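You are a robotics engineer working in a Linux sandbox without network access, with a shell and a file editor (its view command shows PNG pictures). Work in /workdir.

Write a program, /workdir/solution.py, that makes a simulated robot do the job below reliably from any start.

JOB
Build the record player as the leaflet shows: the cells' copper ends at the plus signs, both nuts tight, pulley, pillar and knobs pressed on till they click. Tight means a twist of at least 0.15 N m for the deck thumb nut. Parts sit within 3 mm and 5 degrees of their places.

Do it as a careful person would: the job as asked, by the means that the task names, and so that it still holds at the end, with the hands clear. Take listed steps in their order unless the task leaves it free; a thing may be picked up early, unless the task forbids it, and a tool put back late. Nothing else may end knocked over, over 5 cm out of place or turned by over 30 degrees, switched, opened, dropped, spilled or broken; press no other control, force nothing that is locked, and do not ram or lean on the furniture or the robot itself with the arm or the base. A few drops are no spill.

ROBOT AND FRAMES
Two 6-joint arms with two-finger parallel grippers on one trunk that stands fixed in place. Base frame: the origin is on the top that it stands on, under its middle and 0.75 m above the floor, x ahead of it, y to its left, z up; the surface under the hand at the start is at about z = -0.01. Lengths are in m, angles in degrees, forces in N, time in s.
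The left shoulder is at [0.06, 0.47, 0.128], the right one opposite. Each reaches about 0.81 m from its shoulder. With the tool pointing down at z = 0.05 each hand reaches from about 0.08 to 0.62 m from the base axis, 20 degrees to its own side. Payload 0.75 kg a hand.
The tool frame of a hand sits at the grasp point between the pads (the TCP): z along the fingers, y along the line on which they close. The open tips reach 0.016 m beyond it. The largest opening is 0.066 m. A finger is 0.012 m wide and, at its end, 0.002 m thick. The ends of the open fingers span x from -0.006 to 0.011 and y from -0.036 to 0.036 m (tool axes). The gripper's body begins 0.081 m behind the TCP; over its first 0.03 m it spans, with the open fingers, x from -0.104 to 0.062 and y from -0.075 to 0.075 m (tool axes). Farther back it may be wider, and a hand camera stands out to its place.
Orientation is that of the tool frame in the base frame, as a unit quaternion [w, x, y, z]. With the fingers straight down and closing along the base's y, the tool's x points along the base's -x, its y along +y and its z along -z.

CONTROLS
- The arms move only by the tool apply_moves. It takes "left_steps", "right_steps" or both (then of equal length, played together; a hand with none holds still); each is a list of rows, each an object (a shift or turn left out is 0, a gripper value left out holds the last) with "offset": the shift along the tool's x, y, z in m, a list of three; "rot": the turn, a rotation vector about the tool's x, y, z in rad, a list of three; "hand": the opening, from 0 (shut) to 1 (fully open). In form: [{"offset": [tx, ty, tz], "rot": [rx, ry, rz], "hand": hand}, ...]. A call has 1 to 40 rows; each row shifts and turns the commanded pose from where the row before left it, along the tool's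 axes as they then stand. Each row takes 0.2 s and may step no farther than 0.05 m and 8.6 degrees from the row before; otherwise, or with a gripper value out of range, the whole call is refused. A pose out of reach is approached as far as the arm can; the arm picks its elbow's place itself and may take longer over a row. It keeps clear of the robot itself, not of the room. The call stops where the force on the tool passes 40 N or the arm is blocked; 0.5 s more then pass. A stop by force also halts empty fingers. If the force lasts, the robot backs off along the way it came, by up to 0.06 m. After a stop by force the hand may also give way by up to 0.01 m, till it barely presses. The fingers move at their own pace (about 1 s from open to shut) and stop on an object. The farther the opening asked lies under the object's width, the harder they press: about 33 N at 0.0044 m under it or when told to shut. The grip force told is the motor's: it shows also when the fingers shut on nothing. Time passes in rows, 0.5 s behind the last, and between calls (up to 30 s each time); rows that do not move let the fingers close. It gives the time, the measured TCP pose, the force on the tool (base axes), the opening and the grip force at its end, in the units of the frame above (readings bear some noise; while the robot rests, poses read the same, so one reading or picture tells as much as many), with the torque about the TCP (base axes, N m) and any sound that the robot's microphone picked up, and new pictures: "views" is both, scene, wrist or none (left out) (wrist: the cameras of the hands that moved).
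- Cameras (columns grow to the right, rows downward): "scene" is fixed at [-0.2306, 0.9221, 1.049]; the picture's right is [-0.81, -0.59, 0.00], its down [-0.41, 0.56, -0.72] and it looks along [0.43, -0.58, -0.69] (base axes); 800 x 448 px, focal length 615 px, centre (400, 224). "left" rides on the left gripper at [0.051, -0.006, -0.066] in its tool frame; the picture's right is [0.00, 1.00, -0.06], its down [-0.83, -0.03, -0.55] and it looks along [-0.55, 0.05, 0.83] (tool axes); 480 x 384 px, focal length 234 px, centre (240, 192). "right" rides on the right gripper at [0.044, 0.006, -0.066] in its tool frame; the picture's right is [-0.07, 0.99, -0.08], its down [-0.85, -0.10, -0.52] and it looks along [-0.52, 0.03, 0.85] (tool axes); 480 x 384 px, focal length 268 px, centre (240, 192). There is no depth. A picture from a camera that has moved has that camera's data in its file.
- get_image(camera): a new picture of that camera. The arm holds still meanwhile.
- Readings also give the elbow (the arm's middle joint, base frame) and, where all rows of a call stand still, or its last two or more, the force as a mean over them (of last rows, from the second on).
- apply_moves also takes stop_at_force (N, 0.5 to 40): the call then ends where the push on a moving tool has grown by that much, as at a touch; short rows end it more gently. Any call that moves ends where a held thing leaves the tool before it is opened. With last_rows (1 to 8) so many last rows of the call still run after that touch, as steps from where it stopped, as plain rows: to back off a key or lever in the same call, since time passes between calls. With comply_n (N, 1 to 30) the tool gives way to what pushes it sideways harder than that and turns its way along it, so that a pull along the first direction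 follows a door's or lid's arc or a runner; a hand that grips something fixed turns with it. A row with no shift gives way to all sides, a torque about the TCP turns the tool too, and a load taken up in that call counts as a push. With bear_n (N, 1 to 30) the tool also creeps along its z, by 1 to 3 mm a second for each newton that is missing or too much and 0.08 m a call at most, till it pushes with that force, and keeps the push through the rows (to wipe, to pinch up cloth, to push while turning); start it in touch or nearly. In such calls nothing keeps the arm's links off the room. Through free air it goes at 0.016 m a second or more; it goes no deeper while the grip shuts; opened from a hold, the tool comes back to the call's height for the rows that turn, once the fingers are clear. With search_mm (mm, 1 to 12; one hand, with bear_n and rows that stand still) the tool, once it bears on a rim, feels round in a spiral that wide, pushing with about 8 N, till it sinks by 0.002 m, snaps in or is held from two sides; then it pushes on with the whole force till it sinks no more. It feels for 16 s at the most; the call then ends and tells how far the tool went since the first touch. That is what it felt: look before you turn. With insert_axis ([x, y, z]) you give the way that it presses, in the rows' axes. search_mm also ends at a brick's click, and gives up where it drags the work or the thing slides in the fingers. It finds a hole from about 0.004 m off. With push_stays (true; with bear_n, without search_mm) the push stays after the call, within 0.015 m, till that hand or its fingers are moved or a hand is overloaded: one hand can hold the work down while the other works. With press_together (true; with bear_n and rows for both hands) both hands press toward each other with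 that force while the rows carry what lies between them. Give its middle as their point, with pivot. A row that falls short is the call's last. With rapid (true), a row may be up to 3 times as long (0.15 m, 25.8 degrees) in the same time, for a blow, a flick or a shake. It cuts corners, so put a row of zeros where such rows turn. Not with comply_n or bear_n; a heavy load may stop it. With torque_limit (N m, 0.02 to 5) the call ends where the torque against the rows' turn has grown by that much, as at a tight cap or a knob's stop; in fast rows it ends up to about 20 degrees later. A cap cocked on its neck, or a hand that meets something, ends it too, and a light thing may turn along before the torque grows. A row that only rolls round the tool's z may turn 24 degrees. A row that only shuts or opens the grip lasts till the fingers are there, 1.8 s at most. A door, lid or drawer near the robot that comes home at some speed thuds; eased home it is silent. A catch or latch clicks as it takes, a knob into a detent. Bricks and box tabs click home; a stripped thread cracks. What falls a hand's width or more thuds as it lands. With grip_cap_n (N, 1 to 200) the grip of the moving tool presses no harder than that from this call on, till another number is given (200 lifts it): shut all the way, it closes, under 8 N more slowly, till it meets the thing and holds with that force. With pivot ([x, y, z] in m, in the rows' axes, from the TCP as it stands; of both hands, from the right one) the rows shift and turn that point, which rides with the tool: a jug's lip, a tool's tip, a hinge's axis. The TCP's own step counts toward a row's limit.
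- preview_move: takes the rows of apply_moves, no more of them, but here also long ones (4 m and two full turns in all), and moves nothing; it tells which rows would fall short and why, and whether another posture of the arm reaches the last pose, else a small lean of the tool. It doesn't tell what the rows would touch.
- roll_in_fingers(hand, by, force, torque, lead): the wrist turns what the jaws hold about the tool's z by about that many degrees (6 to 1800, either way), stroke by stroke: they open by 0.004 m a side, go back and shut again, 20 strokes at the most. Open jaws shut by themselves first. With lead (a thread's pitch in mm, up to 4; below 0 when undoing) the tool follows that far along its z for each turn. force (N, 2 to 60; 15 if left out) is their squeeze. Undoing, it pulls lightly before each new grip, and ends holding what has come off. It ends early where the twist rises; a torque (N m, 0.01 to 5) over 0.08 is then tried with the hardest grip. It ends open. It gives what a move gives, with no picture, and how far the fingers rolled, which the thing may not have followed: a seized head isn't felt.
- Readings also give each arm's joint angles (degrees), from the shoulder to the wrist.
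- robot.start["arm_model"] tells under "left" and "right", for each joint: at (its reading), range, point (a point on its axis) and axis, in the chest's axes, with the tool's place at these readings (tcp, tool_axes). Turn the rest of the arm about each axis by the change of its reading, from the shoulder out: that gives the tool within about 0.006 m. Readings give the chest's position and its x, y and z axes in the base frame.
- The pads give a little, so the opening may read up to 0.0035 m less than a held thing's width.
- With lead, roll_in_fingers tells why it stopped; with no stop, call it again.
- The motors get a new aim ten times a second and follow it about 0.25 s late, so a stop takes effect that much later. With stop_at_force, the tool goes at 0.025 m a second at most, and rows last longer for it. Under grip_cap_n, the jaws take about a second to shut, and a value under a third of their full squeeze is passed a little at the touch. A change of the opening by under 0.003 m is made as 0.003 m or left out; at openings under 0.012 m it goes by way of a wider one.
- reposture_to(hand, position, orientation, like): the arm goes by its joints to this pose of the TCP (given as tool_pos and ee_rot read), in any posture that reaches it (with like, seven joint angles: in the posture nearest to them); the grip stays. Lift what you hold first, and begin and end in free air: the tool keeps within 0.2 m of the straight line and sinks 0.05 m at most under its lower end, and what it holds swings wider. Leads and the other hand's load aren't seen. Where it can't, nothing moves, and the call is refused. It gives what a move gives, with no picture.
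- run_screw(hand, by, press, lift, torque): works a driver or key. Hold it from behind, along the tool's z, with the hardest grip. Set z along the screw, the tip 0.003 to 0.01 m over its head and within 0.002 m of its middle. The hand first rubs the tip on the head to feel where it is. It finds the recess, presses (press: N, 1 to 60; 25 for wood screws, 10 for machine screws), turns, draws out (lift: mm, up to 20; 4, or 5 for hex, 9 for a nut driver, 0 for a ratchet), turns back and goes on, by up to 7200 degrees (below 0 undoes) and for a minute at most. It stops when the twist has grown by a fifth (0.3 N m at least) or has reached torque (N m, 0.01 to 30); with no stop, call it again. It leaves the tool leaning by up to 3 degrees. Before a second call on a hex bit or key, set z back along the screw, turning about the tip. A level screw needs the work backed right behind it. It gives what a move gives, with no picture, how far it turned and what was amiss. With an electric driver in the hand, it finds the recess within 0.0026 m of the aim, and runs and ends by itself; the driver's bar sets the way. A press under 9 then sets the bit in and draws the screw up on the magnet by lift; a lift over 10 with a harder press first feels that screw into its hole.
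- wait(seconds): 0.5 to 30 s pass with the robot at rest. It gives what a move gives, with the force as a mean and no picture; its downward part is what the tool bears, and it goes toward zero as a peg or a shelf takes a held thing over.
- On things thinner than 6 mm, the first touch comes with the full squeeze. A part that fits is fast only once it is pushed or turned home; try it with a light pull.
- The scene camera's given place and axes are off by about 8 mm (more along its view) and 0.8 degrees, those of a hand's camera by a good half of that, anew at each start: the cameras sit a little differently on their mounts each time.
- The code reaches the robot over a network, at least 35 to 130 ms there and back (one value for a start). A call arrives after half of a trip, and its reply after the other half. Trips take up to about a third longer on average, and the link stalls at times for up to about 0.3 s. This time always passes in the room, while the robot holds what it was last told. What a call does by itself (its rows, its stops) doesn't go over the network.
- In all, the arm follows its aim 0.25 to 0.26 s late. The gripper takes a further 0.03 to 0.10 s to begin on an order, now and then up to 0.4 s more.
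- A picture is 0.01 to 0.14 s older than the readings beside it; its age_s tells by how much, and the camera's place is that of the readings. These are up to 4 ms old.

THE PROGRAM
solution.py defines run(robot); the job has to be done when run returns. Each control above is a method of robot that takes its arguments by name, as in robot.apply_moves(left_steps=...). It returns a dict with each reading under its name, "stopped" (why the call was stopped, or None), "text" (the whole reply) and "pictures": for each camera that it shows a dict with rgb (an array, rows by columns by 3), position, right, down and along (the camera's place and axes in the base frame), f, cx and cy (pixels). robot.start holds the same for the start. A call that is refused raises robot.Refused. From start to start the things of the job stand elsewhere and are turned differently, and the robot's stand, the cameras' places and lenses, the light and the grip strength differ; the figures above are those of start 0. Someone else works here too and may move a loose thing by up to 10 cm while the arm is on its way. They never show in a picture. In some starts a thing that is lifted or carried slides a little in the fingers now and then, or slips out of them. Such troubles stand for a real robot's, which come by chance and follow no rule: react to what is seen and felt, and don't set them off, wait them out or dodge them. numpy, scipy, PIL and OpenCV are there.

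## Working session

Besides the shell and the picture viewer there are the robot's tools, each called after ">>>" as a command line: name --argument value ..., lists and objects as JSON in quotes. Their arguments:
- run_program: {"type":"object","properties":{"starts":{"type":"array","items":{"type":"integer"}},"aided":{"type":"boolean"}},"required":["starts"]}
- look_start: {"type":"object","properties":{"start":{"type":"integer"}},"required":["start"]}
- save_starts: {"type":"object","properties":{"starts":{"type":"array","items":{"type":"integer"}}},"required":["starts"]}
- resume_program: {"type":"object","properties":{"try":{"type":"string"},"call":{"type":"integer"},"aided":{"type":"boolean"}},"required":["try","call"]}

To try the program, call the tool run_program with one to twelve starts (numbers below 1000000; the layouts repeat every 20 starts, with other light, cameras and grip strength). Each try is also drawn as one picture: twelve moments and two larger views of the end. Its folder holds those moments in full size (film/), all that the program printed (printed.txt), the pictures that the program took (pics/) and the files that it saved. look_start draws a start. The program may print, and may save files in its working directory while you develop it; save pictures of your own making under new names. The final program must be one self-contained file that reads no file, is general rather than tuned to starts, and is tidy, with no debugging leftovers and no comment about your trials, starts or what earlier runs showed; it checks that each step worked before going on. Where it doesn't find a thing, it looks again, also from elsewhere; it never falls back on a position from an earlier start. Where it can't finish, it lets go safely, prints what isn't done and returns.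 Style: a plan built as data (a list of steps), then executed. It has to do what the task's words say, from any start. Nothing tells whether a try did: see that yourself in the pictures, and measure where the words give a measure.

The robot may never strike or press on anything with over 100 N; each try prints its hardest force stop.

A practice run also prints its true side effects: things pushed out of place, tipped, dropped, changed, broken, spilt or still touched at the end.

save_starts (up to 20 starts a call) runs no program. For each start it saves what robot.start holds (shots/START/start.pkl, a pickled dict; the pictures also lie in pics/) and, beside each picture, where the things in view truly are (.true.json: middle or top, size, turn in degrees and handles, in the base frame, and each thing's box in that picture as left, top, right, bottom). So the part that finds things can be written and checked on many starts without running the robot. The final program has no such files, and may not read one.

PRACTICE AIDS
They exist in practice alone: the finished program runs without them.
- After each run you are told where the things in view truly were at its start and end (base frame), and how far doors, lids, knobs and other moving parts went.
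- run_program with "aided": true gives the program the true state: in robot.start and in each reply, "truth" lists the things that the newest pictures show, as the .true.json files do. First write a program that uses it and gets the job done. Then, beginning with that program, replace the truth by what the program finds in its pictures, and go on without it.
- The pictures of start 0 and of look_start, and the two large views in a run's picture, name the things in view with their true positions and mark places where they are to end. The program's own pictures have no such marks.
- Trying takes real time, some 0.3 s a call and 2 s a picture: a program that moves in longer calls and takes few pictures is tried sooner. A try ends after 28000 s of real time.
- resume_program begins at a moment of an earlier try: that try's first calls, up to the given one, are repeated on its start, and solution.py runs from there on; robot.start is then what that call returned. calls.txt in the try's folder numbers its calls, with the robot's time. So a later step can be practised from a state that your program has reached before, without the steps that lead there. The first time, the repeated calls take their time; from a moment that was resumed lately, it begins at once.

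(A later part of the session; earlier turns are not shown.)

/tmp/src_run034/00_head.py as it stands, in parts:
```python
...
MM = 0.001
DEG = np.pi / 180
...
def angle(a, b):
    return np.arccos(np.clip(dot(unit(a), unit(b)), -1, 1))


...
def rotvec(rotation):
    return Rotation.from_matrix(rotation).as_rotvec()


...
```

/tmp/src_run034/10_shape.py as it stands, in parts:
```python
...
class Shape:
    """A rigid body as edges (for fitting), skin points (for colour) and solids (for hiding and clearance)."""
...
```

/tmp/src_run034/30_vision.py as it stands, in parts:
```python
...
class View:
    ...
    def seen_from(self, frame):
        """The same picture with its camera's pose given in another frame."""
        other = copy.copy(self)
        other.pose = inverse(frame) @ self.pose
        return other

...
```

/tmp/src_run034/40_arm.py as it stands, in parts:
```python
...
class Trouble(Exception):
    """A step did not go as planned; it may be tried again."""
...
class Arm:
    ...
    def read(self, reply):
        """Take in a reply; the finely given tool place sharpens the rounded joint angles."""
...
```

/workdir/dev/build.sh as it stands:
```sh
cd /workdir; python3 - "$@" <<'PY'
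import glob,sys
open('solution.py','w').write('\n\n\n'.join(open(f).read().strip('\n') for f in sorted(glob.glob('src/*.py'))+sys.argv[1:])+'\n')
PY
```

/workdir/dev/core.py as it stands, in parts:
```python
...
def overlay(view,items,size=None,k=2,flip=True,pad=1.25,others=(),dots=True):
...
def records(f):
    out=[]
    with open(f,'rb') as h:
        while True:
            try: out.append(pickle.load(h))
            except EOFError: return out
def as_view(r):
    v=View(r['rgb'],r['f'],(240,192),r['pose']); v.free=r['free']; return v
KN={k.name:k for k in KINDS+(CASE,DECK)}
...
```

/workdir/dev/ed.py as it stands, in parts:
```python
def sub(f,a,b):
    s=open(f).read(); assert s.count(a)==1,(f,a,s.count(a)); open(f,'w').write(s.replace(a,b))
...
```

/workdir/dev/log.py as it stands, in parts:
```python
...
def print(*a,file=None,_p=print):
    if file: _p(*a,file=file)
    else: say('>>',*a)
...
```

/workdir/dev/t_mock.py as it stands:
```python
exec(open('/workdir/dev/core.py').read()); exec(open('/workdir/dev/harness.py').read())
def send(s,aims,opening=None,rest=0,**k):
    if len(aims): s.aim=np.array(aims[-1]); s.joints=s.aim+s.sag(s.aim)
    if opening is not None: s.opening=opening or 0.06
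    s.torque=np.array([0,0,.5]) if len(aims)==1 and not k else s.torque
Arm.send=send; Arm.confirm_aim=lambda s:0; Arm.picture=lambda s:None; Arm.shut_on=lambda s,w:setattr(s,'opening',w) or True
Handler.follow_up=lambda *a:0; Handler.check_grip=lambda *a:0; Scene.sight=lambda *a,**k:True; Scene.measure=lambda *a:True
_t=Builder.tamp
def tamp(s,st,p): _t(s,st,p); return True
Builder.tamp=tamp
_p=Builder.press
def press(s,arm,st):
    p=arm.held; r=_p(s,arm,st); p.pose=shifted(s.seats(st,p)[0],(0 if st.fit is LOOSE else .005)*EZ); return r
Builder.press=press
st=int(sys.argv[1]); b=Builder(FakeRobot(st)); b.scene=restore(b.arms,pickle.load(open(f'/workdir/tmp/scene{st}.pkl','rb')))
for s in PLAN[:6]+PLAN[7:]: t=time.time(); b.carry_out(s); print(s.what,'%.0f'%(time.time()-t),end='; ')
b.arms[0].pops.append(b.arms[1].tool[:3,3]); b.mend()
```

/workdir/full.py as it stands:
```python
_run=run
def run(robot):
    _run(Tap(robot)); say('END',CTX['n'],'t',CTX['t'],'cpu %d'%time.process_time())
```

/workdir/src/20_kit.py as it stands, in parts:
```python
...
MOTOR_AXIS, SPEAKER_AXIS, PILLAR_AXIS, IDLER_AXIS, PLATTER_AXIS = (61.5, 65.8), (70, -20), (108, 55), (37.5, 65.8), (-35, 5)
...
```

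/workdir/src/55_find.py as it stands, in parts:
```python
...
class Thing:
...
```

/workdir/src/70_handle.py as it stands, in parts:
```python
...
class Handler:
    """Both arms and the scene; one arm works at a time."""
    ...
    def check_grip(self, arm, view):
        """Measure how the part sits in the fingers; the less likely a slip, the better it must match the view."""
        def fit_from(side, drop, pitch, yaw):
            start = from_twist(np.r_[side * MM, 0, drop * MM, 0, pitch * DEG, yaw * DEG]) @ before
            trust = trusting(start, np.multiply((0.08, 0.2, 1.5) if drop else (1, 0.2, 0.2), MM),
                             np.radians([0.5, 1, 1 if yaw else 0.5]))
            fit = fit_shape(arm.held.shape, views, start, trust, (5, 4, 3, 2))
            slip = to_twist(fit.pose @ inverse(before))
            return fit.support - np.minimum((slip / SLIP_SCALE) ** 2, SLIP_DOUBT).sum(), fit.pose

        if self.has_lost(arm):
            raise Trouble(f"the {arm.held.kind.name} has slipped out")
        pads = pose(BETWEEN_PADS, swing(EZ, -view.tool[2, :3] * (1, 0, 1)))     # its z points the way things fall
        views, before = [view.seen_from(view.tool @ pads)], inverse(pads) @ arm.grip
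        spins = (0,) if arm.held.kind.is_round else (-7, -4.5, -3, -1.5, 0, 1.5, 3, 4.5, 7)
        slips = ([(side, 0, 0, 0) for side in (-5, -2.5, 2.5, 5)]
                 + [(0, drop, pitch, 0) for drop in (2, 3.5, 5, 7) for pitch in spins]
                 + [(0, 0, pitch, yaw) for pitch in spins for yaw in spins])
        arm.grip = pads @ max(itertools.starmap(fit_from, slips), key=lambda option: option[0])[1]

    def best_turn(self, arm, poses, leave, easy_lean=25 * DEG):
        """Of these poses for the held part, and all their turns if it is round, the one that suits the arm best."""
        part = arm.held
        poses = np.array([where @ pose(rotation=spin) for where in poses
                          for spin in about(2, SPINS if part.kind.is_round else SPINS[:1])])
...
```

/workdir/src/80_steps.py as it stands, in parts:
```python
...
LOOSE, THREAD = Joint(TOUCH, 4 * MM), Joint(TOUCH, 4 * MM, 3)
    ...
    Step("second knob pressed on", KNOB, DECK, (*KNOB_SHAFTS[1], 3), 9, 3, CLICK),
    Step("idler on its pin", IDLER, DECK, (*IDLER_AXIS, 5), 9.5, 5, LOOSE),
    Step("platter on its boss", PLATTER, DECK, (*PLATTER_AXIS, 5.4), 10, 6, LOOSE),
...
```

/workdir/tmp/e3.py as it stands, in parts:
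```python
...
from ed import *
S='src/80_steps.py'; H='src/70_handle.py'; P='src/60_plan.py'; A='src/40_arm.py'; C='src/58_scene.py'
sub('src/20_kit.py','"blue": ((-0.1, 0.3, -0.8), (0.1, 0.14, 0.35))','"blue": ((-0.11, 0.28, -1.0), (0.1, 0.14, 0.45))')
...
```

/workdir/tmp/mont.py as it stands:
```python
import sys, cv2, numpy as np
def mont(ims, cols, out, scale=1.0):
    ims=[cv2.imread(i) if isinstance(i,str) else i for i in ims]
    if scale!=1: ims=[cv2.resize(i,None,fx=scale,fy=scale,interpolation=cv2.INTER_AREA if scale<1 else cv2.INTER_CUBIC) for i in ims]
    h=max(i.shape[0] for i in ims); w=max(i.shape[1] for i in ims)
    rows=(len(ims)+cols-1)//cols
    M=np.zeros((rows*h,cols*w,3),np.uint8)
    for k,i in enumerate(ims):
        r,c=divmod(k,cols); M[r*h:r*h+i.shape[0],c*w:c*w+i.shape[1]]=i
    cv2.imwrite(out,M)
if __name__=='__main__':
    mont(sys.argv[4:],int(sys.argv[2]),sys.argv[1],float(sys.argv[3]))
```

View /workdir/runs/034_start72/film.png

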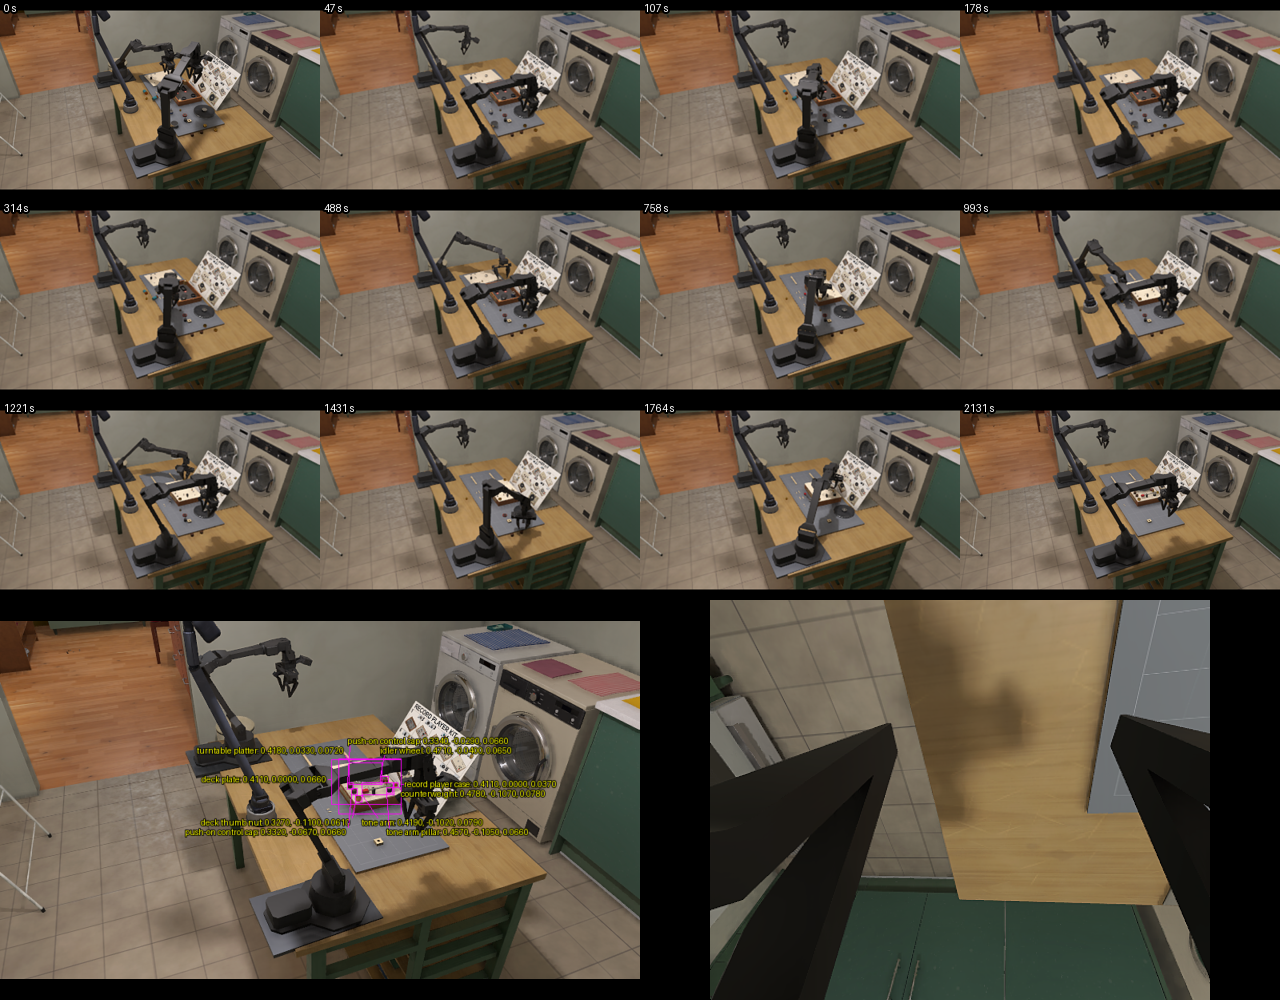

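```bash
cd /workdir && cat dev/pk.py; python3 dev/pk.py 11 $(for r in 032 033 034; do for d in runs/${r}_start*; do echo $r/${d##*start}; done; done) | cut -c1-260 | head -60
```

```text
import sys,re
for a in sys.argv[2:]:
    r,s=a.split('/'); L=open(f'/workdir/runs/{r}_start{s}/out.txt').read().split('STEP ')
    for blk in [b for b in L if b.startswith(sys.argv[1]+' ')]:
        print('==',a); prev=None; low=[]
        for l in blk.splitlines():
            m=re.match(r'      c \[(\S+) (\S+) (\S+)\]',l)
            if m:
                p=tuple(map(float,m.groups()))
                if prev and p[2]>prev[2]+0.8 and falling: low.append('(%.1f %.1f %.1f)'%prev)
                falling=not prev or p[2]<=prev[2]+0.3; prev=p
            else:
                if low: print('    lows',*low); low=[]
                prev=None; print(l[:140])
== 033/61
11 idler on its pin call 980 t 1569.7 real 3037
  measure idler  0.79 moved [0.0 0.1 0.1] tilt 0 pic 149
    follow [0.3 -0.0 0.2] 0.24 pic 150
  picked right lean 4 off [0.3 -0.0 0.4] w 29.4/30.5 28N
    grip moved [0.2 -0.1 -0.1] [-0.0 -0.3 0.0] pic 151
    sight deck 0.78 [-0.1 -0.7 0.3]
    grip moved [0.0 -0.0 -0.0] [0.0 -0.2 -0.0] pic 152
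    sight deck 0.88 [0.1 -0.3 -0.9]
  IN pecks 1 at [-0.1 0.2 -5.8] lean 4
  bore 7.0  went 2.1 left 5.2 F 8
    sight deck 0.81 [0.6 0.8 0.2]
  measure idler  0.76 moved [0.1 0.2 -0.1] tilt 0 pic 154
  rise 0.8
  truth idler [36.7 64.1 60.9] tilt 0 yaw -93.0 case [0.358, -0.001] -100.0
>> Done: idler on its pin
== 033/63
11 idler on its pin call 925 t 1460.9 real 2847
  measure idler  0.86 moved [-0.0 -0.4 -0.8] tilt 0 pic 149
    follow [0.1 -0.2 0.5] 0.17 pic 150
  picked right lean 21 off [0.2 0.0 0.2] w 29.2/30.6 32N
    grip moved [0.0 -0.2 0.0] [-0.1 0.1 0.0] pic 151
    sight deck 0.72 [-0.2 -0.5 0.2]
    grip moved [0.0 -0.1 0.0] [-0.0 -0.0 0.0] pic 152
    sight deck 0.70 [-0.0 -0.1 -0.1]
  IN pecks 2 at [0.4 0.2 -5.3] lean 21
  bore 7.0  went 3.9 left 3.9 F 9
    sight deck 0.72 [1.0 0.3 -0.4]
  measure idler  0.69 moved [0.6 0.3 -0.4] tilt 0 pic 154
  rise -0.0
  truth idler [36.9 66.7 60.7] tilt 0 yaw -24.0 case [0.388, 0.032] -82.0
>> Done: idler on its pin
== 033/64
11 idler on its pin call 1114 t 1667.3 real 3254
  measure idler  0.83 moved [0.2 -0.1 -0.5] tilt 0 pic 154
    follow [0.1 -0.0 0.3] 0.19 pic 155
  picked right lean 21 off [0.2 0.0 -0.3] w 29.2/30.3 32N
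    grip moved [-0.3 -0.2 0.0] [-0.1 0.1 0.0] pic 156
    sight deck 0.72 [-0.2 0.1 0.9]
    grip moved [0.0 -0.1 -0.0] [0.1 -0.1 -0.0] pic 157
    sight deck 0.72 [-0.3 0.2 -0.0]
    lows (0.1 -0.1 0.0)
  IN pecks 1 at [-0.1 -0.1 -5.7] lean 21
  bore 7.0  went 3.4 left 4.0 F 7
    sight deck 0.68 [0.3 0.2 -0.6]
  measure idler  0.58 moved [0.6 0.6 -0.6] tilt 0 pic 159
  rise -0.1
  truth idler [35.7 65.0 61.3] tilt 0 yaw -125.0 case [0.425, 0.005] -94.0
>> Done: idler on its pin
== 033/69
11 idler on its pin call 1245 t 1705.3 real 3593
  measure idler  0.82 moved [-0.2 -0.3 0.0] tilt 0 pic 156
    follow [-0.0 -0.3 0.2] 0.24 pic 157
  picked right lean 4 off [0.1 -0.0 -0.3] w 28.6/30.4 28N
    grip moved [0.0 -0.1 -0.0] [-0.0 -0.1 0.0] pic 158
    sight deck 0.78 [0.2 -0.1 0.1]
    grip moved [0.0 -0.0 -0.1] [0.0 -0.1 -0.0] pic 159
    sight deck 0.82 [-0.1 -0.2 0.0]
  IN pecks 1 at [0.2 0.1 -6.6] lean 4
  bore 7.0  went 2.3 left 4.1 F 10
```

```bash
cd /workdir && cat > dev/lows.py <<'E'
import sys,re,glob,collections,numpy as np
lows=collections.defaultdict(list); pecks=collections.defaultdict(list); ends=collections.defaultdict(list)
for f in sorted(sum((glob.glob(f'/workdir/runs/{r}_start*/out.txt') for r in sys.argv[1:]),[])):
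    for blk in open(f).read().split('STEP ')[1:]:
        st=int(blk.split()[0]); prev=None; low=[]; z=None
        for l in blk.splitlines():
            m=re.match(r'      c \[(\S+) (\S+) (\S+)\]',l)
            if m:
                p=tuple(map(float,m.groups()))
                if prev and p[2]>prev[2]+0.8 and falling: low.append(prev[2])
                falling=not prev or p[2]<=prev[2]+0.3; prev=p
            elif 'TEXT' not in l:
                m=re.match(r'  (NOT )?IN pecks (\d+) at \[\S+ \S+ (\S+)\]',l)
                if m: lows[st]+=low; pecks[st].append(('X' if m[1] else m[2])); z=float(m[3])
                m=re.match(r'  bore.* went (\S+)',l)
                if m and z is not None: ends[st].append(z-float(m[1])); z=None
                low=[]; prev=None
for st in sorted(pecks):
    print(st,'pecks',''.join(pecks[st]),'\n   lows',' '.join('%.1f'%x for x in sorted(lows[st]))[:330],'\n   ends',' '.join('%.1f'%x for x in sorted(ends[st])[::-1]))
E
python3 dev/lows.py 031 032 033 034
```

```text
0 pecks 1111211211121111212 
   lows -1.0 2.2 2.4 
   ends -4.7 -4.7 -4.8 -4.8 -4.9 -4.9 -4.9 -5.0 -5.1 -5.1 -5.1 -5.2 -5.2 -5.2 -5.3 -5.3 -5.3 -5.4 -5.4
1 pecks 1121115111141111111 
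   lows -2.1 0.1 0.8 0.8 1.5 1.7 1.8 1.8 1.9 1.9 2.0 2.0 2.3 5.2 
   ends -5.4 -6.8 -7.8 -8.1 -8.1 -8.3 -8.3 -8.3 -8.4 -8.4 -8.6 -8.6 -8.6 -8.6 -8.7 -8.7 -8.9 -8.9 -9.4
2 pecks 1111111111111111111 
   lows -0.9 0.1 0.3 
   ends -1.8 -2.2 -2.4 -2.7 -2.9 -3.0 -3.1 -3.3 -3.3 -3.5 -3.6 -3.6 -3.6 -3.7 -3.9 -4.2 -4.4 -4.4 -5.5
3 pecks 1111111111111111111 
   lows -0.1 0.3 0.8 
   ends -1.9 -2.1 -2.9 -3.0 -3.2 -3.3 -3.3 -3.4 -3.5 -3.6 -3.8 -3.9 -4.0 -4.0 -4.2 -4.4 -4.5 -4.5 -6.0
4 pecks 1113111111X11122111 
   lows -6.2 -5.8 -5.2 -1.8 -0.5 -0.2 0.7 0.9 
   ends -13.0 -13.5 -13.8 -14.8 -14.9 -15.4 -15.4 -15.4 -15.4 -15.5 -15.6 -15.7 -16.1 -16.1 -16.1 -16.2 -16.3 -16.4
5 pecks 12174211127XX111111 
   lows -4.5 -4.4 -4.2 -4.2 -4.1 -3.1 -2.0 -1.8 -1.5 -1.3 -1.1 -0.9 -0.8 -0.8 -0.8 -0.8 -0.8 -0.8 -0.7 -0.7 -0.7 -0.7 -0.5 -0.5 -0.4 0.1 0.2 0.2 0.2 0.3 0.5 0.8 1.3 
   ends -5.3 -5.4 -5.4 -5.6 -5.9 -6.0 -6.2 -6.3 -6.4 -6.4 -6.5 -6.7 -6.7 -6.7 -7.0 -7.0 -7.1
6 pecks 111111142121231111 
   lows -2.6 -2.2 -1.4 -1.4 -1.4 -0.8 -0.7 -0.4 
   ends -4.9 -5.2 -5.3 -5.4 -5.9 -6.0 -6.0 -6.3 -6.4 -6.6 -6.7 -7.0 -7.0 -7.3 -7.4 -7.8 -8.3 -8.4
7 pecks 311111111111111111 
   lows -1.3 -0.6 -0.6 -0.3 -0.1 
   ends -9.2 -9.3 -9.5 -9.6 -9.7 -9.7 -9.9 -9.9 -10.2 -10.2 -10.4 -10.7 -10.9 -11.0 -11.1 -11.2 -11.3 -11.5
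8 pecks 31171113X5XX4X463325134 
   lows -1.8 -1.7 -1.7 -1.6 -1.6 -1.5 -1.5 -1.5 -1.4 -1.4 -1.4 -1.4 -1.4 -1.3 -1.3 -1.3 -1.3 -1.3 -1.3 -1.2 -1.2 -1.2 -1.2 -1.2 -1.2 -1.2 -1.2 -1.2 -1.2 -1.2 -1.1 -1.1 -1.1 -1.0 -1.0 -1.0 -0.9 -0.9 -0.9 -0.9 -0.8 -0.5 -0.5 -0.4 -0.3 -0.3 -0.2 -0.2 -0.2 -0.2 -0.2 -0.1 0.0 0.0 0.0 0.0 0.0 0.1 0.1 0.1 0.1 0.1 0.1 0.1 0.2 0.2 0.3 0.3 0.4 0. 
   ends -7.3 -7.6 -8.2 -8.3 -8.4 -8.8 -8.8 -8.9 -9.0 -9.0 -9.0 -9.2 -10.1 -12.8 -13.8 -13.9 -14.1 -14.2 -15.1
9 pecks 111211111211111111 
   lows -2.1 -1.6 1.4 1.7 
   ends -9.1 -9.3 -9.3 -9.4 -9.4 -9.8 -9.8 -9.9 -10.0 -10.1 -10.2 -10.4 -10.7 -10.8 -11.0 -11.4 -12.9 -13.7
10 pecks 111113111111111112 
   lows -1.6 -1.5 0.3 
   ends -9.0 -9.1 -9.2 -9.4 -9.6 -10.0 -10.0 -10.0 -10.0 -10.1 -10.1 -10.2 -10.4 -10.4 -10.5 -10.5 -10.6 -10.7
11 pecks 121111111111211XX6111 
   lows -4.4 -0.4 -0.3 -0.2 0.0 0.0 0.0 0.1 0.2 0.8 0.9 1.6 
   ends -6.3 -6.6 -7.9 -8.6 -8.6 -8.7 -8.9 -8.9 -9.0 -9.1 -9.1 -9.2 -9.2 -9.2 -9.2 -9.2 -9.3 -9.3 -9.4
12 pecks 111111111111111111 
   lows -2.9 -2.4 0.1 0.1 0.2 0.2 0.3 0.5 0.6 
   ends -6.8 -8.7 -8.8 -8.9 -8.9 -8.9 -9.0 -9.0 -9.1 -9.1 -9.2 -9.4 -9.5 -9.6 -9.7 -9.8 -9.8 -10.0
13 pecks 11111211111111111X1 
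   lows -5.0 -2.4 -0.6 -0.5 -0.4 -0.4 -0.4 -0.3 -0.2 -0.2 0.2 0.4 0.8 0.9 
   ends -7.4 -13.4 -13.6 -13.7 -13.9 -14.3 -14.3 -14.3 -14.3 -14.5 -14.9 -14.9 -15.0 -15.0 -15.2 -15.3 -15.7 -15.7
14 pecks 1421X4121111111223112211111 
   lows -8.6 -8.0 -6.7 -5.8 -5.2 -5.1 -4.4 -3.2 -3.1 -3.0 -2.9 -2.9 -2.7 -2.3 -2.1 -2.1 -2.1 -1.9 -1.8 -1.8 -1.7 -1.5 -1.5 -1.3 -1.1 -1.1 -1.1 -1.0 -1.0 -1.0 -0.9 -0.8 -0.8 -0.7 -0.7 -0.7 -0.7 -0.6 -0.6 0.1 
   ends 1.1
```

```bash
cd /workdir && cat dev/t_hand.py; cat > tmp/e.py <<'E'
exec(open('/workdir/dev/ed.py').read())
f='src/80_steps.py'
sub(f,'(*IDLER_AXIS, 5), 9.5, 5, LOOSE','(*IDLER_AXIS, 5), 9.5, 3.5, LOOSE')
f='src/70_handle.py'
sub(f,'np.radians([0.5, 1, 1 if yaw else 0.5]))','np.radians([0.5, 4 if abs(pitch) > 10 else 1, 1 if yaw else 0.5]))')
sub(f,'''                 + [(0, 0, pitch, yaw) for pitch in spins for yaw in spins])
        arm.grip = pads @ max(itertools.starmap(fit_from, slips), key=lambda option: option[0])[1]
''','''                 + [(0, 0, pitch, yaw) for pitch in spins for yaw in spins]
                 + [(0, 0, pitch, 0) for pitch in (-33, -22, -11, 11, 22, 33)])
        after = max(itertools.starmap(fit_from, slips), key=lambda option: option[0])[1]
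        arm.grip = pads @ after
        if angle(before[:3, 2], after[:3, 2]) > 9 * DEG:
            raise Trouble(f"the {arm.held.kind.name} has turned in the fingers")
''')
E
python3 tmp/e.py
```

```text
exec(open('/workdir/dev/core.py').read())
H=pickle.load(open('/workdir/tmp/allhand.pkl','rb'))
def unpack(r): return dict(r,rgb=cv2.imdecode(r['rgb'],1),free=np.unpackbits(r['free']).reshape(384,480))
class O: pass
def one(r,grip):
    a=O(); k=KN[r['held']]; a.held=Thing(k,k.build(Shape(r['unit']/MM,max(2,k.mark[3]/20) if k.mark else 2)),None); a.grip=grip; a.mount=inverse(r['tool'])@r['pose']; a.opening=r['opening']
    a.hold=min(k.holds,key=lambda h:abs(h.width*r['unit']-a.opening))
    h=Handler.__new__(Handler); h.scene=O(); h.scene.unit=r['unit']; v=as_view(r); v.tool=r['tool']; g=r['g0']
    try: h.check_grip(a,v)
    except Trouble as t: pass
    m=np.multiply(a.hold.middle,r['unit']); vv=v.seen_from(v.tool); S=swing(EZ,-v.tool[2,:3]*(1,0,1))
    s=fit_shape(a.held.shape,[vv],a.grip,np.eye(6)*1e14,(2,)).support; vv.rgb=(255*(v.rgb/255)**.7).astype(np.uint8)
    return a.grip,(apply(a.grip,m)-apply(g,m))@S/MM,rotvec(a.grip[:3,:3]@g[:3,:3].T)@S/DEG,s,lambda:cv2.putText(overlay(vv,[(a.held.shape,a.grip)],400),r['name'],(3,14),0,.5,(0,255,255))
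ims=[];seq=[];stat={}
for r in H:
    if sys.argv[1:] and not r['held'].startswith(sys.argv[1]): continue
    if r['k']==0: g=r['g0']; seq.append([r['name'],r['held']])
    if r['k']>1: continue
    g,d,w,s,im=one(unpack(r),g); seq[-1].append((d,w,s))
    if r['name'] in sys.argv[2:]: ims.append(im())
for n,k,*x in seq:
    stat.setdefault(k,[]).append(np.r_[x[-1][0],x[-1][1],x[-1][2]])
    if any(norm(d)>1.3 or norm(w)>1.8 or s<.33 for d,w,s in x): print(n,k[:7],*['| %.1f %.1f  p%.1f y%.1f  %.2f'%(d[0],d[2],w[1],w[2],s) for d,w,s in x])
for k,x in stat.items(): print(k,len(x),np.median(x,0),np.median(abs(x-np.median(x,0)),0)*1.5)
if ims: mont(ims,4,'/workdir/tmp/a.png')
```

```bash
cd /workdir && cat > dev/t_turn.py <<'E'
exec(open('/workdir/dev/core.py').read())
class O: pass
ims=[]; n=0
for f in sorted(sum((glob.glob(f'/workdir/runs/{r}_start*/views.pkl') for r in sys.argv[1:]),[])):
  for i,r in enumerate(records(f)):
    if not r['held']: continue
    a=O(); k=KN[r['held']]; a.held=Thing(k,k.build(Shape(r['unit']/MM,max(2,k.mark[3]/20) if k.mark else 2)),None); a.grip=g=r['grip']; a.opening=r['opening']
    a.hold=min(k.holds,key=lambda h:abs(h.width*r['unit']-a.opening)); n+=1
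    h=Handler.__new__(Handler); h.scene=O(); h.scene.unit=r['unit']; v=as_view(r); v.tool=r['tool']
    try: h.check_grip(a,v)
    except Trouble as t:
        nm=f.split('/')[-2]+':%d'%i; print(nm,t,rotvec(a.grip[:3,:3]@g[:3,:3].T)/DEG,flush=True)
        if 'turned' in str(t): ims.append(cv2.putText(overlay(v.seen_from(v.tool),[(a.held.shape,a.grip)],300),nm,(3,14),0,.5,(0,255,255)))
print(n)
if ims: mont(ims,4,'/workdir/tmp/a%s.png'%sys.argv[1])
E
(OMP_NUM_THREADS=1 timeout 560 python3 dev/t_turn.py 033 > tmp/o1.txt 2>&1 &) ; OMP_NUM_THREADS=1 timeout 560 python3 dev/t_turn.py 034; sleep 5; cat tmp/o1.txt
```

```text
034_start72:153 the idler has turned in the fingers [-0.58 25.3   0.32]
034_start72:154 the idler has turned in the fingers [-0.6  27.87  0.29]
269
033_start78:144 the pulley has turned in the fingers [ 0.05  9.55 -0.02]
345
```

```bash
cd /workdir && python3 -c "
import cv2,numpy as np
a=cv2.imread('tmp/a033.png');b=cv2.imread('tmp/a034.png');cv2.imwrite('tmp/a.png',np.hstack([a[:,:300],b[:,:600]]))"; python3 dev/pk.py 8 033/78 | head -30;  python3 dev/pk.py 13 034/74 | head -24
```

```text
== 033/78
8 pulley pressed on call 949 t 1468.0 real 2794
  measure pulley  0.72 moved [-0.2 -0.1 0.5] tilt 0 pic 140
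    follow [-0.1 -0.5 0.1] 0.15 pic 141
  picked right lean 14 off [-1.1 0.0 -0.3] w 12.5/13.8 26N
    grip moved [0.1 0.1 0.0] [0.0 0.1 -0.0] pic 142
    sight deck 0.68 [-0.3 -0.2 -0.1]
    sight motor 0.37 [0.8 -0.7 -0.0]
    grip moved [0.0 0.0 -0.0] [-0.0 0.2 0.0] pic 143
    sight deck 0.63 [-0.2 0.4 -0.2]
    sight motor 0.25 [-0.0 -0.0 -0.0]
    lows (3.2 3.0 -1.2) (-0.6 3.1 -1.3) (3.7 3.0 -1.2) (2.2 3.8 -1.5) (2.0 4.1 -1.3) (2.7 2.3 -1.3)
  NOT IN pecks 8 at [0.8 2.9 -1.3] lean 14
    grip moved [-0.5 0.0 -0.0] [-0.0 0.3 0.0] pic 144
    sight deck 0.60 [0.2 0.2 0.0]
    sight motor 0.40 [-0.3 -0.8 -0.0]
    lows (2.7 2.9 -1.0) (2.0 2.4 -1.4) (2.1 3.1 -1.2) (3.6 2.1 -1.2)
  IN pecks 5 at [-1.4 2.4 -5.0] lean 14
   TEXT heard: snap
  bore 30.0 click went 5.1 left 2.8 F 16
>> Done: pulley pressed on
== 034/74
13 tone arm on the pillar and in its rest call 1079 t 1612.0 real 3259
  measure tone arm  0.61 moved [0.4 0.1 -0.2] tilt 0 pic 168
    follow [-0.2 0.4 0.1] 0.20 pic 169
  picked right lean 0 off [-0.3 0.0 0.2] w 16.6/17.8 33N
    grip moved [-0.9 -0.1 -0.1] [-0.1 -0.3 1.1] pic 170
    sight deck 0.60 [-0.5 -0.2 -0.5]
    grip moved [-0.6 0.0 -0.0] [-0.0 0.7 0.1] pic 171
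    sight deck 0.68 [1.0 0.1 0.6]
    lows (-0.7 0.3 -0.4) (1.0 0.6 -0.4) (-0.7 -3.3 -0.2) (0.1 -0.5 -0.2) (-0.4 1.6 -0.4) (0.4 0.3 -0.5) (-1.1 -0.7 -0.6)
  NOT IN pecks 8 at [2.0 0.2 -0.4] lean 1
    grip moved [-0.0 0.0 -0.0] [-0.0 -0.4 0.1] pic 172
    sight deck 0.64 [-0.1 -0.1 0.1]
    lows (-1.6 0.1 0.9)
  IN pecks 1 at [-2.5 -0.3 -5.4] lean 1
  bore 7.0  went 10.3 left 2.4 F 8
    sight deck 0.70 [0.1 0.2 -0.2]
  measure tone arm  0.53 moved [2.1 0.0 1.7] tilt 1 pic 174
  rise 0.1
  truth tone arm [108.8 14.6 75.8] tilt 0 yaw -104.0 case [0.327, 0.039] -104.0
>> Done: tone arm on the pillar and in its rest
== 034/74
13 tone arm on the pillar and in its rest call 1191 t 1771.4 real 3606
    sight deck 0.73 [0.0 -0.5 0.8]
```

View /workdir/tmp/a.png

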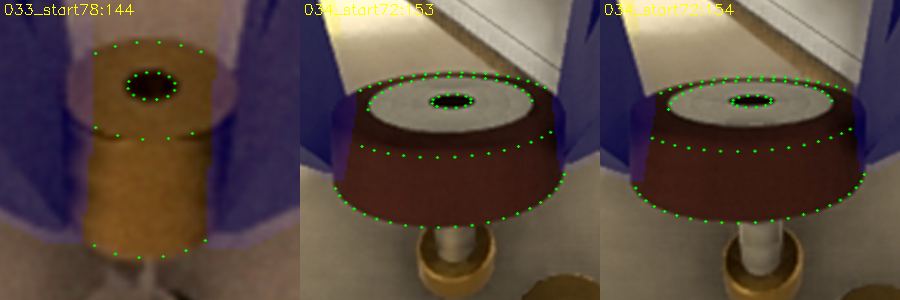

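```bash
cd /workdir && sed -i 's/^Handler.follow_up=lambda \*a:0;/Scene.note_clutter=lambda *a:0; Handler.follow_up=lambda *a:0;/' dev/t_mock.py && time python3 dev/t_mock.py 1 2>&1 | tail -8; rm -rf /tmp/src_run035; cp -r src /tmp/src_run035; bash dev/build.sh dev/harness.py dev/log.py full.py; df -h . | tail -1
```

```text
speaker in its ring 1; motor in its ring 1; first cell, copper end at the plus sign 1; second cell, copper end at the plus sign 1; deck over the studs 1; first nut tight 2; pillar pressed in 1; pulley pressed on 2; first knob pressed on 1; second knob pressed on 9; idler on its pin 1; platter on its boss 1; tone arm on the pillar and in its rest 9; counterweight on the tone arm 27; /dev/vda        252G   15G   68G  18% /
real	0m59.442s
user	0m59.886s
sys	0m0.537s
```

>>> run_program --starts '[80,81,82,83,84,85,86,87,88,89]' --aided true

```text
start 80: the program ran to its end; ended at 3060 s after 1528 calls; force stops 0; side effects: none; picture: runs/035_start80/film.png
truly, at the start (base frame, m): record player case middle [0.435, 0.076, 0.033], turned -90.0 degrees; turntable motor middle [0.237, -0.114, 0.028], turned -93.0 degrees; small loudspeaker middle [0.2, -0.255, 0.016], turned -124.0 degrees; baby cell middle [0.301, 0.166, 0.014], turned -93.0 degrees; baby cell middle [0.259, 0.093, 0.014], turned 87.0 degrees; deck plate middle [0.397, 0.37, 0.026], turned 167.0 degrees; idler wheel middle [0.316, -0.173, 0.007], turned -93.0 degrees; turntable platter middle [0.448, -0.184, 0.014], turned 166.0 degrees; tone arm middle [0.151, 0.172, -0.001], turned -128.0 degrees; counterweight middle [0.222, 0.283, 0.01], turned 93.0 degrees; deck thumb nut middle [0.404, -0.327, 0.008], turned 165.0 degrees; motor pulley middle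 [0.315, -0.109, 0.008], turned -93.0 degrees; tone arm pillar middle [0.335, -0.225, 0.013], turned -171.0 degrees; push-on control cap middle [0.246, -0.331, 0.01], turned -50.0 degrees; push-on control cap middle [0.342, -0.356, -0.002], turned -175.0 degrees; grey project board middle [0.374, 0.071, 0.002], turned -93.0 degrees
truly, at the end (base frame, m): record player case middle [0.435, 0.077, 0.033], turned -90.0 degrees; turntable motor middle [0.499, 0.019, 0.037], turned -59.0 degrees; deck plate middle [0.435, 0.077, 0.063], turned -90.0 degrees; idler wheel middle [0.499, 0.041, 0.061], turned -84.0 degrees; turntable platter middle [0.441, 0.11, 0.068], turned -93.0 degrees; tone arm middle [0.45, -0.028, 0.076], turned -89.0 degrees; counterweight middle [0.511, -0.027, 0.075], turned -89.0 degrees; deck thumb nut middle [0.356, -0.042, 0.057], turned -79.0 degrees; deck thumb nut middle [0.514, 0.196, 0.057], turned 34.0 degrees; motor pulley middle [0.499, 0.019, 0.061], turned -73.0 degrees; tone arm pillar middle [0.489, -0.028, 0.062], turned -67.0 degrees; push-on control cap middle [0.358, 0.042, 0.062], turned -98.0 degrees; push-on control cap middle [0.358, 0.003, 0.062], turned 155.0 degrees

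start 81: the program ran to its end; ended at 2023 s after 1272 calls; force stops 0; side effects: none; picture: runs/035_start81/film.png
truly, at the start (base frame, m): record player case middle [0.36, -0.003, 0.032], turned -101.0 degrees; turntable motor middle [0.148, -0.153, 0.027], turned -103.0 degrees; small loudspeaker middle [0.135, -0.229, 0.015], turned -103.0 degrees; baby cell middle [0.136, 0.177, 0.003], turned -40.0 degrees; baby cell middle [0.128, 0.102, 0.003], turned 74.0 degrees; deck plate middle [0.377, 0.273, 0.026], turned 168.0 degrees; idler wheel middle [0.215, -0.222, 0.007], turned -103.0 degrees; turntable platter middle [0.321, -0.241, 0.014], turned 120.0 degrees; tone arm middle [0.238, 0.007, 0.011], turned 167.0 degrees; counterweight middle [0.32, 0.167, 0.011], turned 167.0 degrees; deck thumb nut middle [0.282, -0.368, 0.008], turned 71.0 degrees; deck thumb nut middle [0.316, -0.377, 0.008], turned -98.0 degrees; motor pulley middle [0.224, -0.161, 0.008], turned -103.0 degrees; tone arm pillar middle [0.224, -0.289, 0.021], turned -172.0 degrees; push-on control cap middle [0.091, -0.354, 0.01], turned -34.0 degrees; push-on control cap middle [0.215, -0.372, 0.01], turned -97.0 degrees
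truly, at the end (base frame, m): record player case middle [0.359, -0.002, 0.032], turned -101.0 degrees; deck plate middle [0.359, -0.002, 0.062], turned -101.0 degrees; idler wheel middle [0.413, -0.049, 0.06], turned -84.0 degrees; turntable platter middle [0.37, 0.031, 0.067], turned 112.0 degrees; tone arm middle [0.353, -0.105, 0.074], turned -102.0 degrees; counterweight middle [0.412, -0.117, 0.074], turned -102.0 degrees; deck thumb nut middle [0.261, -0.101, 0.056], turned -105.0 degrees; deck thumb nut middle [0.457, 0.098, 0.056], turned -144.0 degrees; motor pulley middle [0.41, -0.071, 0.06], turned 111.0 degrees; tone arm pillar middle [0.391, -0.112, 0.061], turned -89.0 degrees; push-on control cap middle [0.27, -0.058, 0.061], turned -115.0 degrees; push-on control cap middle [0.278, -0.021, 0.061], turned 8.0 degrees

start 82: the program ran to its end; ended at 1861 s after 1187 calls; force stops 0; side effects: none; picture: runs/035_start82/film.png
truly, at the start (base frame, m): record player case middle [0.424, -0.004, 0.04], turned -89.0 degrees; turntable motor middle [0.224, -0.202, 0.035], turned -90.0 degrees; small loudspeaker middle [0.252, -0.465, 0.011], turned 66.0 degrees; baby cell middle [0.228, 0.137, 0.022], turned 2.0 degrees; baby cell middle [0.154, 0.075, 0.016], turned 7.0 degrees; deck plate middle [0.359, 0.28, 0.034], turned 180.0 degrees; idler wheel middle [0.307, -0.257, 0.014], turned -90.0 degrees; turntable platter middle [0.439, -0.295, 0.021], turned 59.0 degrees; tone arm middle [0.279, -0.02, 0.018], turned 180.0 degrees; counterweight middle [0.187, 0.021, 0.017], turned 31.0 degrees; deck thumb nut middle [0.47, -0.402, 0.015], turned -107.0 degrees; deck thumb nut middle [0.321, -0.416, 0.015], turned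 88.0 degrees; motor pulley middle [0.303, -0.193, 0.015], turned -90.0 degrees; tone arm pillar middle [0.348, -0.293, 0.02], turned 31.0 degrees; push-on control cap middle [0.28, -0.298, 0.017], turned -104.0 degrees; push-on control cap middle [0.4, -0.386, 0.017], turned 60.0 degrees
truly, at the end (base frame, m): record player case middle [0.423, -0.003, 0.04], turned -89.0 degrees; deck plate middle [0.422, -0.002, 0.071], turned -89.0 degrees; idler wheel middle [0.488, -0.039, 0.069], turned -9.0 degrees; turntable platter middle [0.427, 0.032, 0.077], turned 120.0 degrees; tone arm middle [0.438, -0.108, 0.084], turned -90.0 degrees; counterweight middle [0.501, -0.108, 0.084], turned -90.0 degrees; deck thumb nut middle [0.501, 0.119, 0.065], turned 13.0 degrees; deck thumb nut middle [0.344, -0.124, 0.065], turned -76.0 degrees; motor pulley middle [0.489, -0.063, 0.069], turned -61.0 degrees; tone arm pillar middle [0.478, -0.108, 0.07], turned 99.0 degrees; push-on control cap middle [0.344, -0.039, 0.07], turned 7.0 degrees; push-on control cap middle [0.345, -0.078, 0.07], turned 162.0 degrees

start 83: the program ran to its end; ended at 1726 s after 1051 calls; force stops 0; side effects: none; picture: runs/035_start83/film.png
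truly, at the start (base frame, m): record player case middle [0.391, 0.032, 0.037], turned -81.0 degrees; turntable motor middle [0.188, -0.149, 0.032], turned -92.0 degrees; small loudspeaker middle [0.095, -0.253, 0.008], turned -69.0 degrees; baby cell middle [0.101, 0.108, 0.007], turned -62.0 degrees; baby cell middle [0.206, 0.056, 0.019], turned 88.0 degrees; deck plate middle [0.35, 0.303, 0.03], turned -174.0 degrees; idler wheel middle [0.268, -0.205, 0.011], turned -92.0 degrees; turntable platter middle [0.388, -0.246, 0.018], turned 123.0 degrees; tone arm middle [0.248, 0.025, 0.015], turned 178.0 degrees; counterweight middle [0.137, 0.107, 0.002], turned -116.0 degrees; deck thumb nut middle [0.328, -0.37, 0.012], turned 92.0 degrees; deck thumb nut middle [0.448, -0.35, 0.012], turned -161.0 degrees; motor pulley middle [0.265, -0.143, 0.012], turned -92.0 degrees; tone arm pillar middle [0.265, -0.272, 0.029], turned 108.0 degrees; push-on control cap middle [0.197, -0.336, 0.014], turned -74.0 degrees; push-on control cap middle [0.279, -0.359, 0.014], turned -123.0 degrees
truly, at the end (base frame, m): record player case middle [0.389, 0.033, 0.037], turned -82.0 degrees; deck plate middle [0.389, 0.033, 0.067], turned -82.0 degrees; idler wheel middle [0.456, 0.007, 0.065], turned -133.0 degrees; turntable platter middle [0.388, 0.067, 0.072], turned -30.0 degrees; tone arm middle [0.417, -0.067, 0.079], turned -82.0 degrees; counterweight middle [0.477, -0.059, 0.079], turned 98.0 degrees; deck thumb nut middle [0.328, -0.094, 0.061], turned 78.0 degrees; deck thumb nut middle [0.451, 0.159, 0.061], turned 63.0 degrees; motor pulley middle [0.46, -0.016, 0.065], turned -108.0 degrees; tone arm pillar middle [0.455, -0.061, 0.066], turned 95.0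 degrees; push-on control cap middle [0.318, -0.012, 0.066], turned 16.0 degrees; push-on control cap middle [0.323, -0.05, 0.066], turned 5.0 degrees

start 84: the program ran to its end; ended at 1802 s after 1232 calls; force stops 0; side effects: none; picture: runs/035_start84/film.png
truly, at the start (base frame, m): record player case middle [0.426, 0.004, 0.039], turned -94.0 degrees; turntable motor middle [0.236, -0.163, 0.034], turned -91.0 degrees; small loudspeaker middle [0.169, -0.372, 0.011], turned -69.0 degrees; baby cell middle [0.248, 0.12, 0.021], turned 89.0 degrees; baby cell middle [0.248, 0.04, 0.021], turned 89.0 degrees; deck plate middle [0.372, 0.315, 0.033], turned 4.0 degrees; idler wheel middle [0.316, -0.216, 0.014], turned -91.0 degrees; turntable platter middle [0.438, -0.259, 0.021], turned -41.0 degrees; tone arm middle [0.175, 0.105, 0.006], turned 4.0 degrees; counterweight middle [0.233, -0.054, 0.017], turned -91.0 degrees; deck thumb nut middle [0.347, -0.348, 0.015], turned 84.0 degrees; deck thumb nut middle [0.424, -0.426, 0.003], turned -49.0 degrees; motor pulley middle [0.312, -0.155, 0.015], turned -91.0 degrees; tone arm pillar middle [0.316, -0.282, 0.031], turned 18.0 degrees; push-on control cap middle [0.238, -0.312, 0.017], turned 75.0 degrees; push-on control cap middle [0.468, -0.432, 0.005], turned 179.0 degrees
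truly, at the end (base frame, m): record player case middle [0.425, 0.005, 0.039], turned -93.0 degrees; deck plate middle [0.426, 0.005, 0.069], turned -93.0 degrees; idler wheel middle [0.486, -0.034, 0.067], turned -116.0 degrees; turntable platter middle [0.433, 0.038, 0.074], turned -45.0 degrees; tone arm middle [0.433, -0.097, 0.081], turned -94.0 degrees; counterweight middle [0.493, -0.102, 0.081], turned -94.0 degrees; deck thumb nut middle [0.341, -0.106, 0.063], turned -29.0 degrees; deck thumb nut middle [0.509, 0.116, 0.063], turned -96.0 degrees; motor pulley middle [0.485, -0.056, 0.067], turned -112.0 degrees; tone arm pillar middle [0.472, -0.1, 0.068], turned 24.0 degrees; push-on control cap middle [0.348, -0.024, 0.068], turned -148.0 degrees; push-on control cap middle [0.346, -0.062, 0.068], turned -6.0 degrees

start 85: the program ran to its end; ended at 1809 s after 1228 calls; force stops 0; side effects: none; picture: runs/035_start85/film.png
truly, at the start (base frame, m): record player case middle [0.439, -0.031, 0.034], turned -86.0 degrees; turntable motor middle [0.249, -0.221, 0.03], turned -89.0 degrees; small loudspeaker middle [0.219, -0.322, 0.018], turned -170.0 degrees; baby cell middle [0.147, 0.095, 0.005], turned -145.0 degrees; baby cell middle [0.256, -0.013, 0.016], turned 91.0 degrees; deck plate middle [0.374, 0.268, 0.028], turned -179.0 degrees; idler wheel middle [0.332, -0.273, 0.009], turned -89.0 degrees; turntable platter middle [0.448, -0.303, 0.016], turned -112.0 degrees; tone arm middle [0.3, -0.042, 0.013], turned -179.0 degrees; counterweight middle [0.157, -0.021, 0.001], turned -141.0 degrees; deck thumb nut middle [0.355, -0.465, -0.002], turned -82.0 degrees; deck thumb nut middle [0.546, -0.454,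 -0.002], turned 59.0 degrees; motor pulley middle [0.326, -0.21, 0.01], turned -89.0 degrees; tone arm pillar middle [0.333, -0.341, 0.026], turned -89.0 degrees; push-on control cap middle [0.238, -0.432, 0.012], turned 129.0 degrees; push-on control cap middle [0.375, -0.416, 0.012], turned 162.0 degrees
truly, at the end (base frame, m): record player case middle [0.436, -0.029, 0.034], turned -86.0 degrees; deck plate middle [0.437, -0.028, 0.065], turned -86.0 degrees; idler wheel middle [0.504, -0.059, 0.063], turned -34.0 degrees; turntable platter middle [0.44, 0.006, 0.07], turned -57.0 degrees; tone arm middle [0.459, -0.131, 0.077], turned -86.0 degrees; counterweight middle [0.52, -0.127, 0.077], turned 93.0 degrees; deck thumb nut middle [0.366, -0.152, 0.059], turned 148.0 degrees; deck thumb nut middle [0.506, 0.095, 0.059], turned 53.0 degrees; motor pulley middle [0.505, -0.083, 0.063], turned -59.0 degrees; tone arm pillar middle [0.498, -0.128, 0.064], turned -64.0 degrees; push-on control cap middle [0.366, -0.107, 0.064], turned -122.0 degrees; push-on control cap middle [0.363, -0.069, 0.064], turned -112.0 degrees

start 86: the simulator could not run this start; take another

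start 87: the program ran to its end; ended at 2089 s after 1338 calls; force stops 0; side effects: none; picture: runs/035_start87/film.png
truly, at the start (base frame, m): record player case middle [0.43, 0.057, 0.033], turned -79.0 degrees; turntable motor middle [0.283, -0.175, 0.028], turned -83.0 degrees; small loudspeaker middle [0.222, -0.38, 0.005], turned 105.0 degrees; baby cell middle [0.17, 0.164, 0.004], turned 2.0 degrees; baby cell middle [0.163, 0.042, 0.004], turned -7.0 degrees; deck plate middle [0.361, 0.298, 0.027], turned -175.0 degrees; idler wheel middle [0.368, -0.216, 0.008], turned -83.0 degrees; turntable platter middle [0.511, -0.194, 0.015], turned 12.0 degrees; tone arm middle [0.313, 0.003, 0.012], turned -173.0 degrees; counterweight middle [0.21, 0.111, 0.012], turned 143.0 degrees; deck thumb nut middle [0.484, -0.326, 0.009], turned 111.0 degrees; deck thumb nut middle [0.482, -0.442, -0.002], turned -113.0 degrees; motor pulley middle [0.356, -0.156, 0.009], turned -83.0 degrees; tone arm pillar middle [0.375, -0.252, 0.022], turned 153.0 degrees; push-on control cap middle [0.26, -0.279, 0.011], turned -142.0 degrees; push-on control cap middle [0.419, -0.354, 0.011], turned -95.0 degrees
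truly, at the end (base frame, m): record player case middle [0.43, 0.058, 0.033], turned -78.0 degrees; deck plate middle [0.431, 0.058, 0.062], turned -78.0 degrees; idler wheel middle [0.498, 0.036, 0.06], turned 118.0 degrees; turntable platter middle [0.429, 0.091, 0.067], turned -44.0 degrees; tone arm middle [0.465, -0.038, 0.074], turned -78.0 degrees; counterweight middle [0.522, -0.026, 0.074], turned -78.0 degrees; deck thumb nut middle [0.482, 0.184, 0.056], turned 96.0 degrees; motor pulley middle [0.502, 0.015, 0.06], turned -153.0 degrees; tone arm pillar middle [0.501, -0.03, 0.061], turned 117.0 degrees

start 88: the program ran to its end; ended at 1900 s after 1212 calls; force stops 0; side effects: none; picture: runs/035_start88/film.png
truly, at the start (base frame, m): record player case middle [0.406, -0.044, 0.04], turned -83.0 degrees; turntable motor middle [0.246, -0.261, 0.035], turned -83.0 degrees; small loudspeaker middle [0.274, -0.505, 0.011], turned 89.0 degrees; baby cell middle [0.173, 0.073, 0.021], turned -133.0 degrees; baby cell middle [0.212, -0.003, 0.022], turned 48.0 degrees; deck plate middle [0.326, 0.221, 0.033], turned -170.0 degrees; idler wheel middle [0.349, -0.286, 0.014], turned -60.0 degrees; turntable platter middle [0.479, -0.316, 0.021], turned -54.0 degrees; tone arm middle [0.277, -0.074, 0.018], turned -173.0 degrees; counterweight middle [0.134, -0.045, 0.006], turned 1.0 degrees; deck thumb nut middle [0.406, -0.446, 0.015], turned 30.0 degrees; deck thumb nut middle [0.373, -0.399, 0.015], turned 91.0 degrees; motor pulley middle [0.323, -0.242, 0.015], turned -83.0 degrees; tone arm pillar middle [0.343, -0.374, 0.032], turned -160.0 degrees; push-on control cap middle [0.489, -0.437, 0.017], turned -171.0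 degrees; push-on control cap middle [0.288, -0.417, 0.017], turned 53.0 degrees
truly, at the end (base frame, m): record player case middle [0.403, -0.043, 0.04], turned -83.0 degrees; deck plate middle [0.403, -0.043, 0.071], turned -83.0 degrees; idler wheel middle [0.472, -0.071, 0.069], turned 166.0 degrees; turntable platter middle [0.404, -0.008, 0.076], turned -27.0 degrees; tone arm middle [0.43, -0.146, 0.084], turned -84.0 degrees; counterweight middle [0.492, -0.139, 0.083], turned -83.0 degrees; deck thumb nut middle [0.469, 0.086, 0.065], turned -119.0 degrees; deck thumb nut middle [0.338, -0.172, 0.065], turned 65.0 degrees; motor pulley middle [0.475, -0.096, 0.069], turned -115.0 degrees; tone arm pillar middle [0.469, -0.142, 0.07], turned -142.0 degrees; push-on control cap middle [0.334, -0.126, 0.07], turned -76.0 degrees; push-on control cap middle [0.329, -0.087, 0.07], turned 111.0 degrees

start 89: the program ran to its end; ended at 1816 s after 1176 calls; force stops 0; side effects: none; picture: runs/035_start89/film.png
truly, at the start (base frame, m): record player case middle [0.37, -0.013, 0.04], turned -105.0 degrees; turntable motor middle [0.153, -0.147, 0.035], turned -103.0 degrees; small loudspeaker middle [0.033, -0.327, 0.012], turned -42.0 degrees; baby cell middle [0.194, 0.133, 0.022], turned -78.0 degrees; baby cell middle [0.108, 0.073, 0.011], turned 109.0 degrees; deck plate middle [0.392, 0.294, 0.034], turned 165.0 degrees; idler wheel middle [0.219, -0.216, 0.015], turned -103.0 degrees; turntable platter middle [0.333, -0.243, 0.022], turned -109.0 degrees; tone arm middle [0.244, 0.012, 0.019], turned 167.0 degrees; counterweight middle [0.201, 0.021, 0.019], turned 36.0 degrees; deck thumb nut middle [0.226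, -0.382, 0.016], turned 179.0 degrees; deck thumb nut middle [0.357, -0.38, 0.016], turned 0.0 degrees; motor pulley middle [0.229, -0.155, 0.016], turned -103.0 degrees; tone arm pillar middle [0.204, -0.281, 0.032], turned -103.0 degrees; push-on control cap middle [0.169, -0.395, 0.006], turned -24.0 degrees; push-on control cap middle [0.368, -0.441, 0.006], turned -114.0 degrees
truly, at the end (base frame, m): record player case middle [0.37, -0.013, 0.04], turned -105.0 degrees; deck plate middle [0.37, -0.014, 0.07], turned -105.0 degrees; idler wheel middle [0.422, -0.065, 0.068], turned -118.0 degrees; turntable platter middle [0.384, 0.017, 0.075], turned -92.0 degrees; tone arm middle [0.358, -0.117, 0.082], turned -105.0 degrees; counterweight middle [0.416, -0.133, 0.082], turned -106.0 degrees; deck thumb nut middle [0.265, -0.106, 0.064], turned 106.0 degrees; deck thumb nut middle [0.474, 0.079, 0.064], turned -128.0 degrees; motor pulley middle [0.415, -0.086, 0.068], turned 138.0 degrees; tone arm pillar middle [0.395, -0.127, 0.069], turned -107.0 degrees; push-on control cap middle [0.288, -0.028, 0.069], turned -70.0 degrees; push-on control cap middle [0.279, -0.065, 0.069], turned -69.0 degrees
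```

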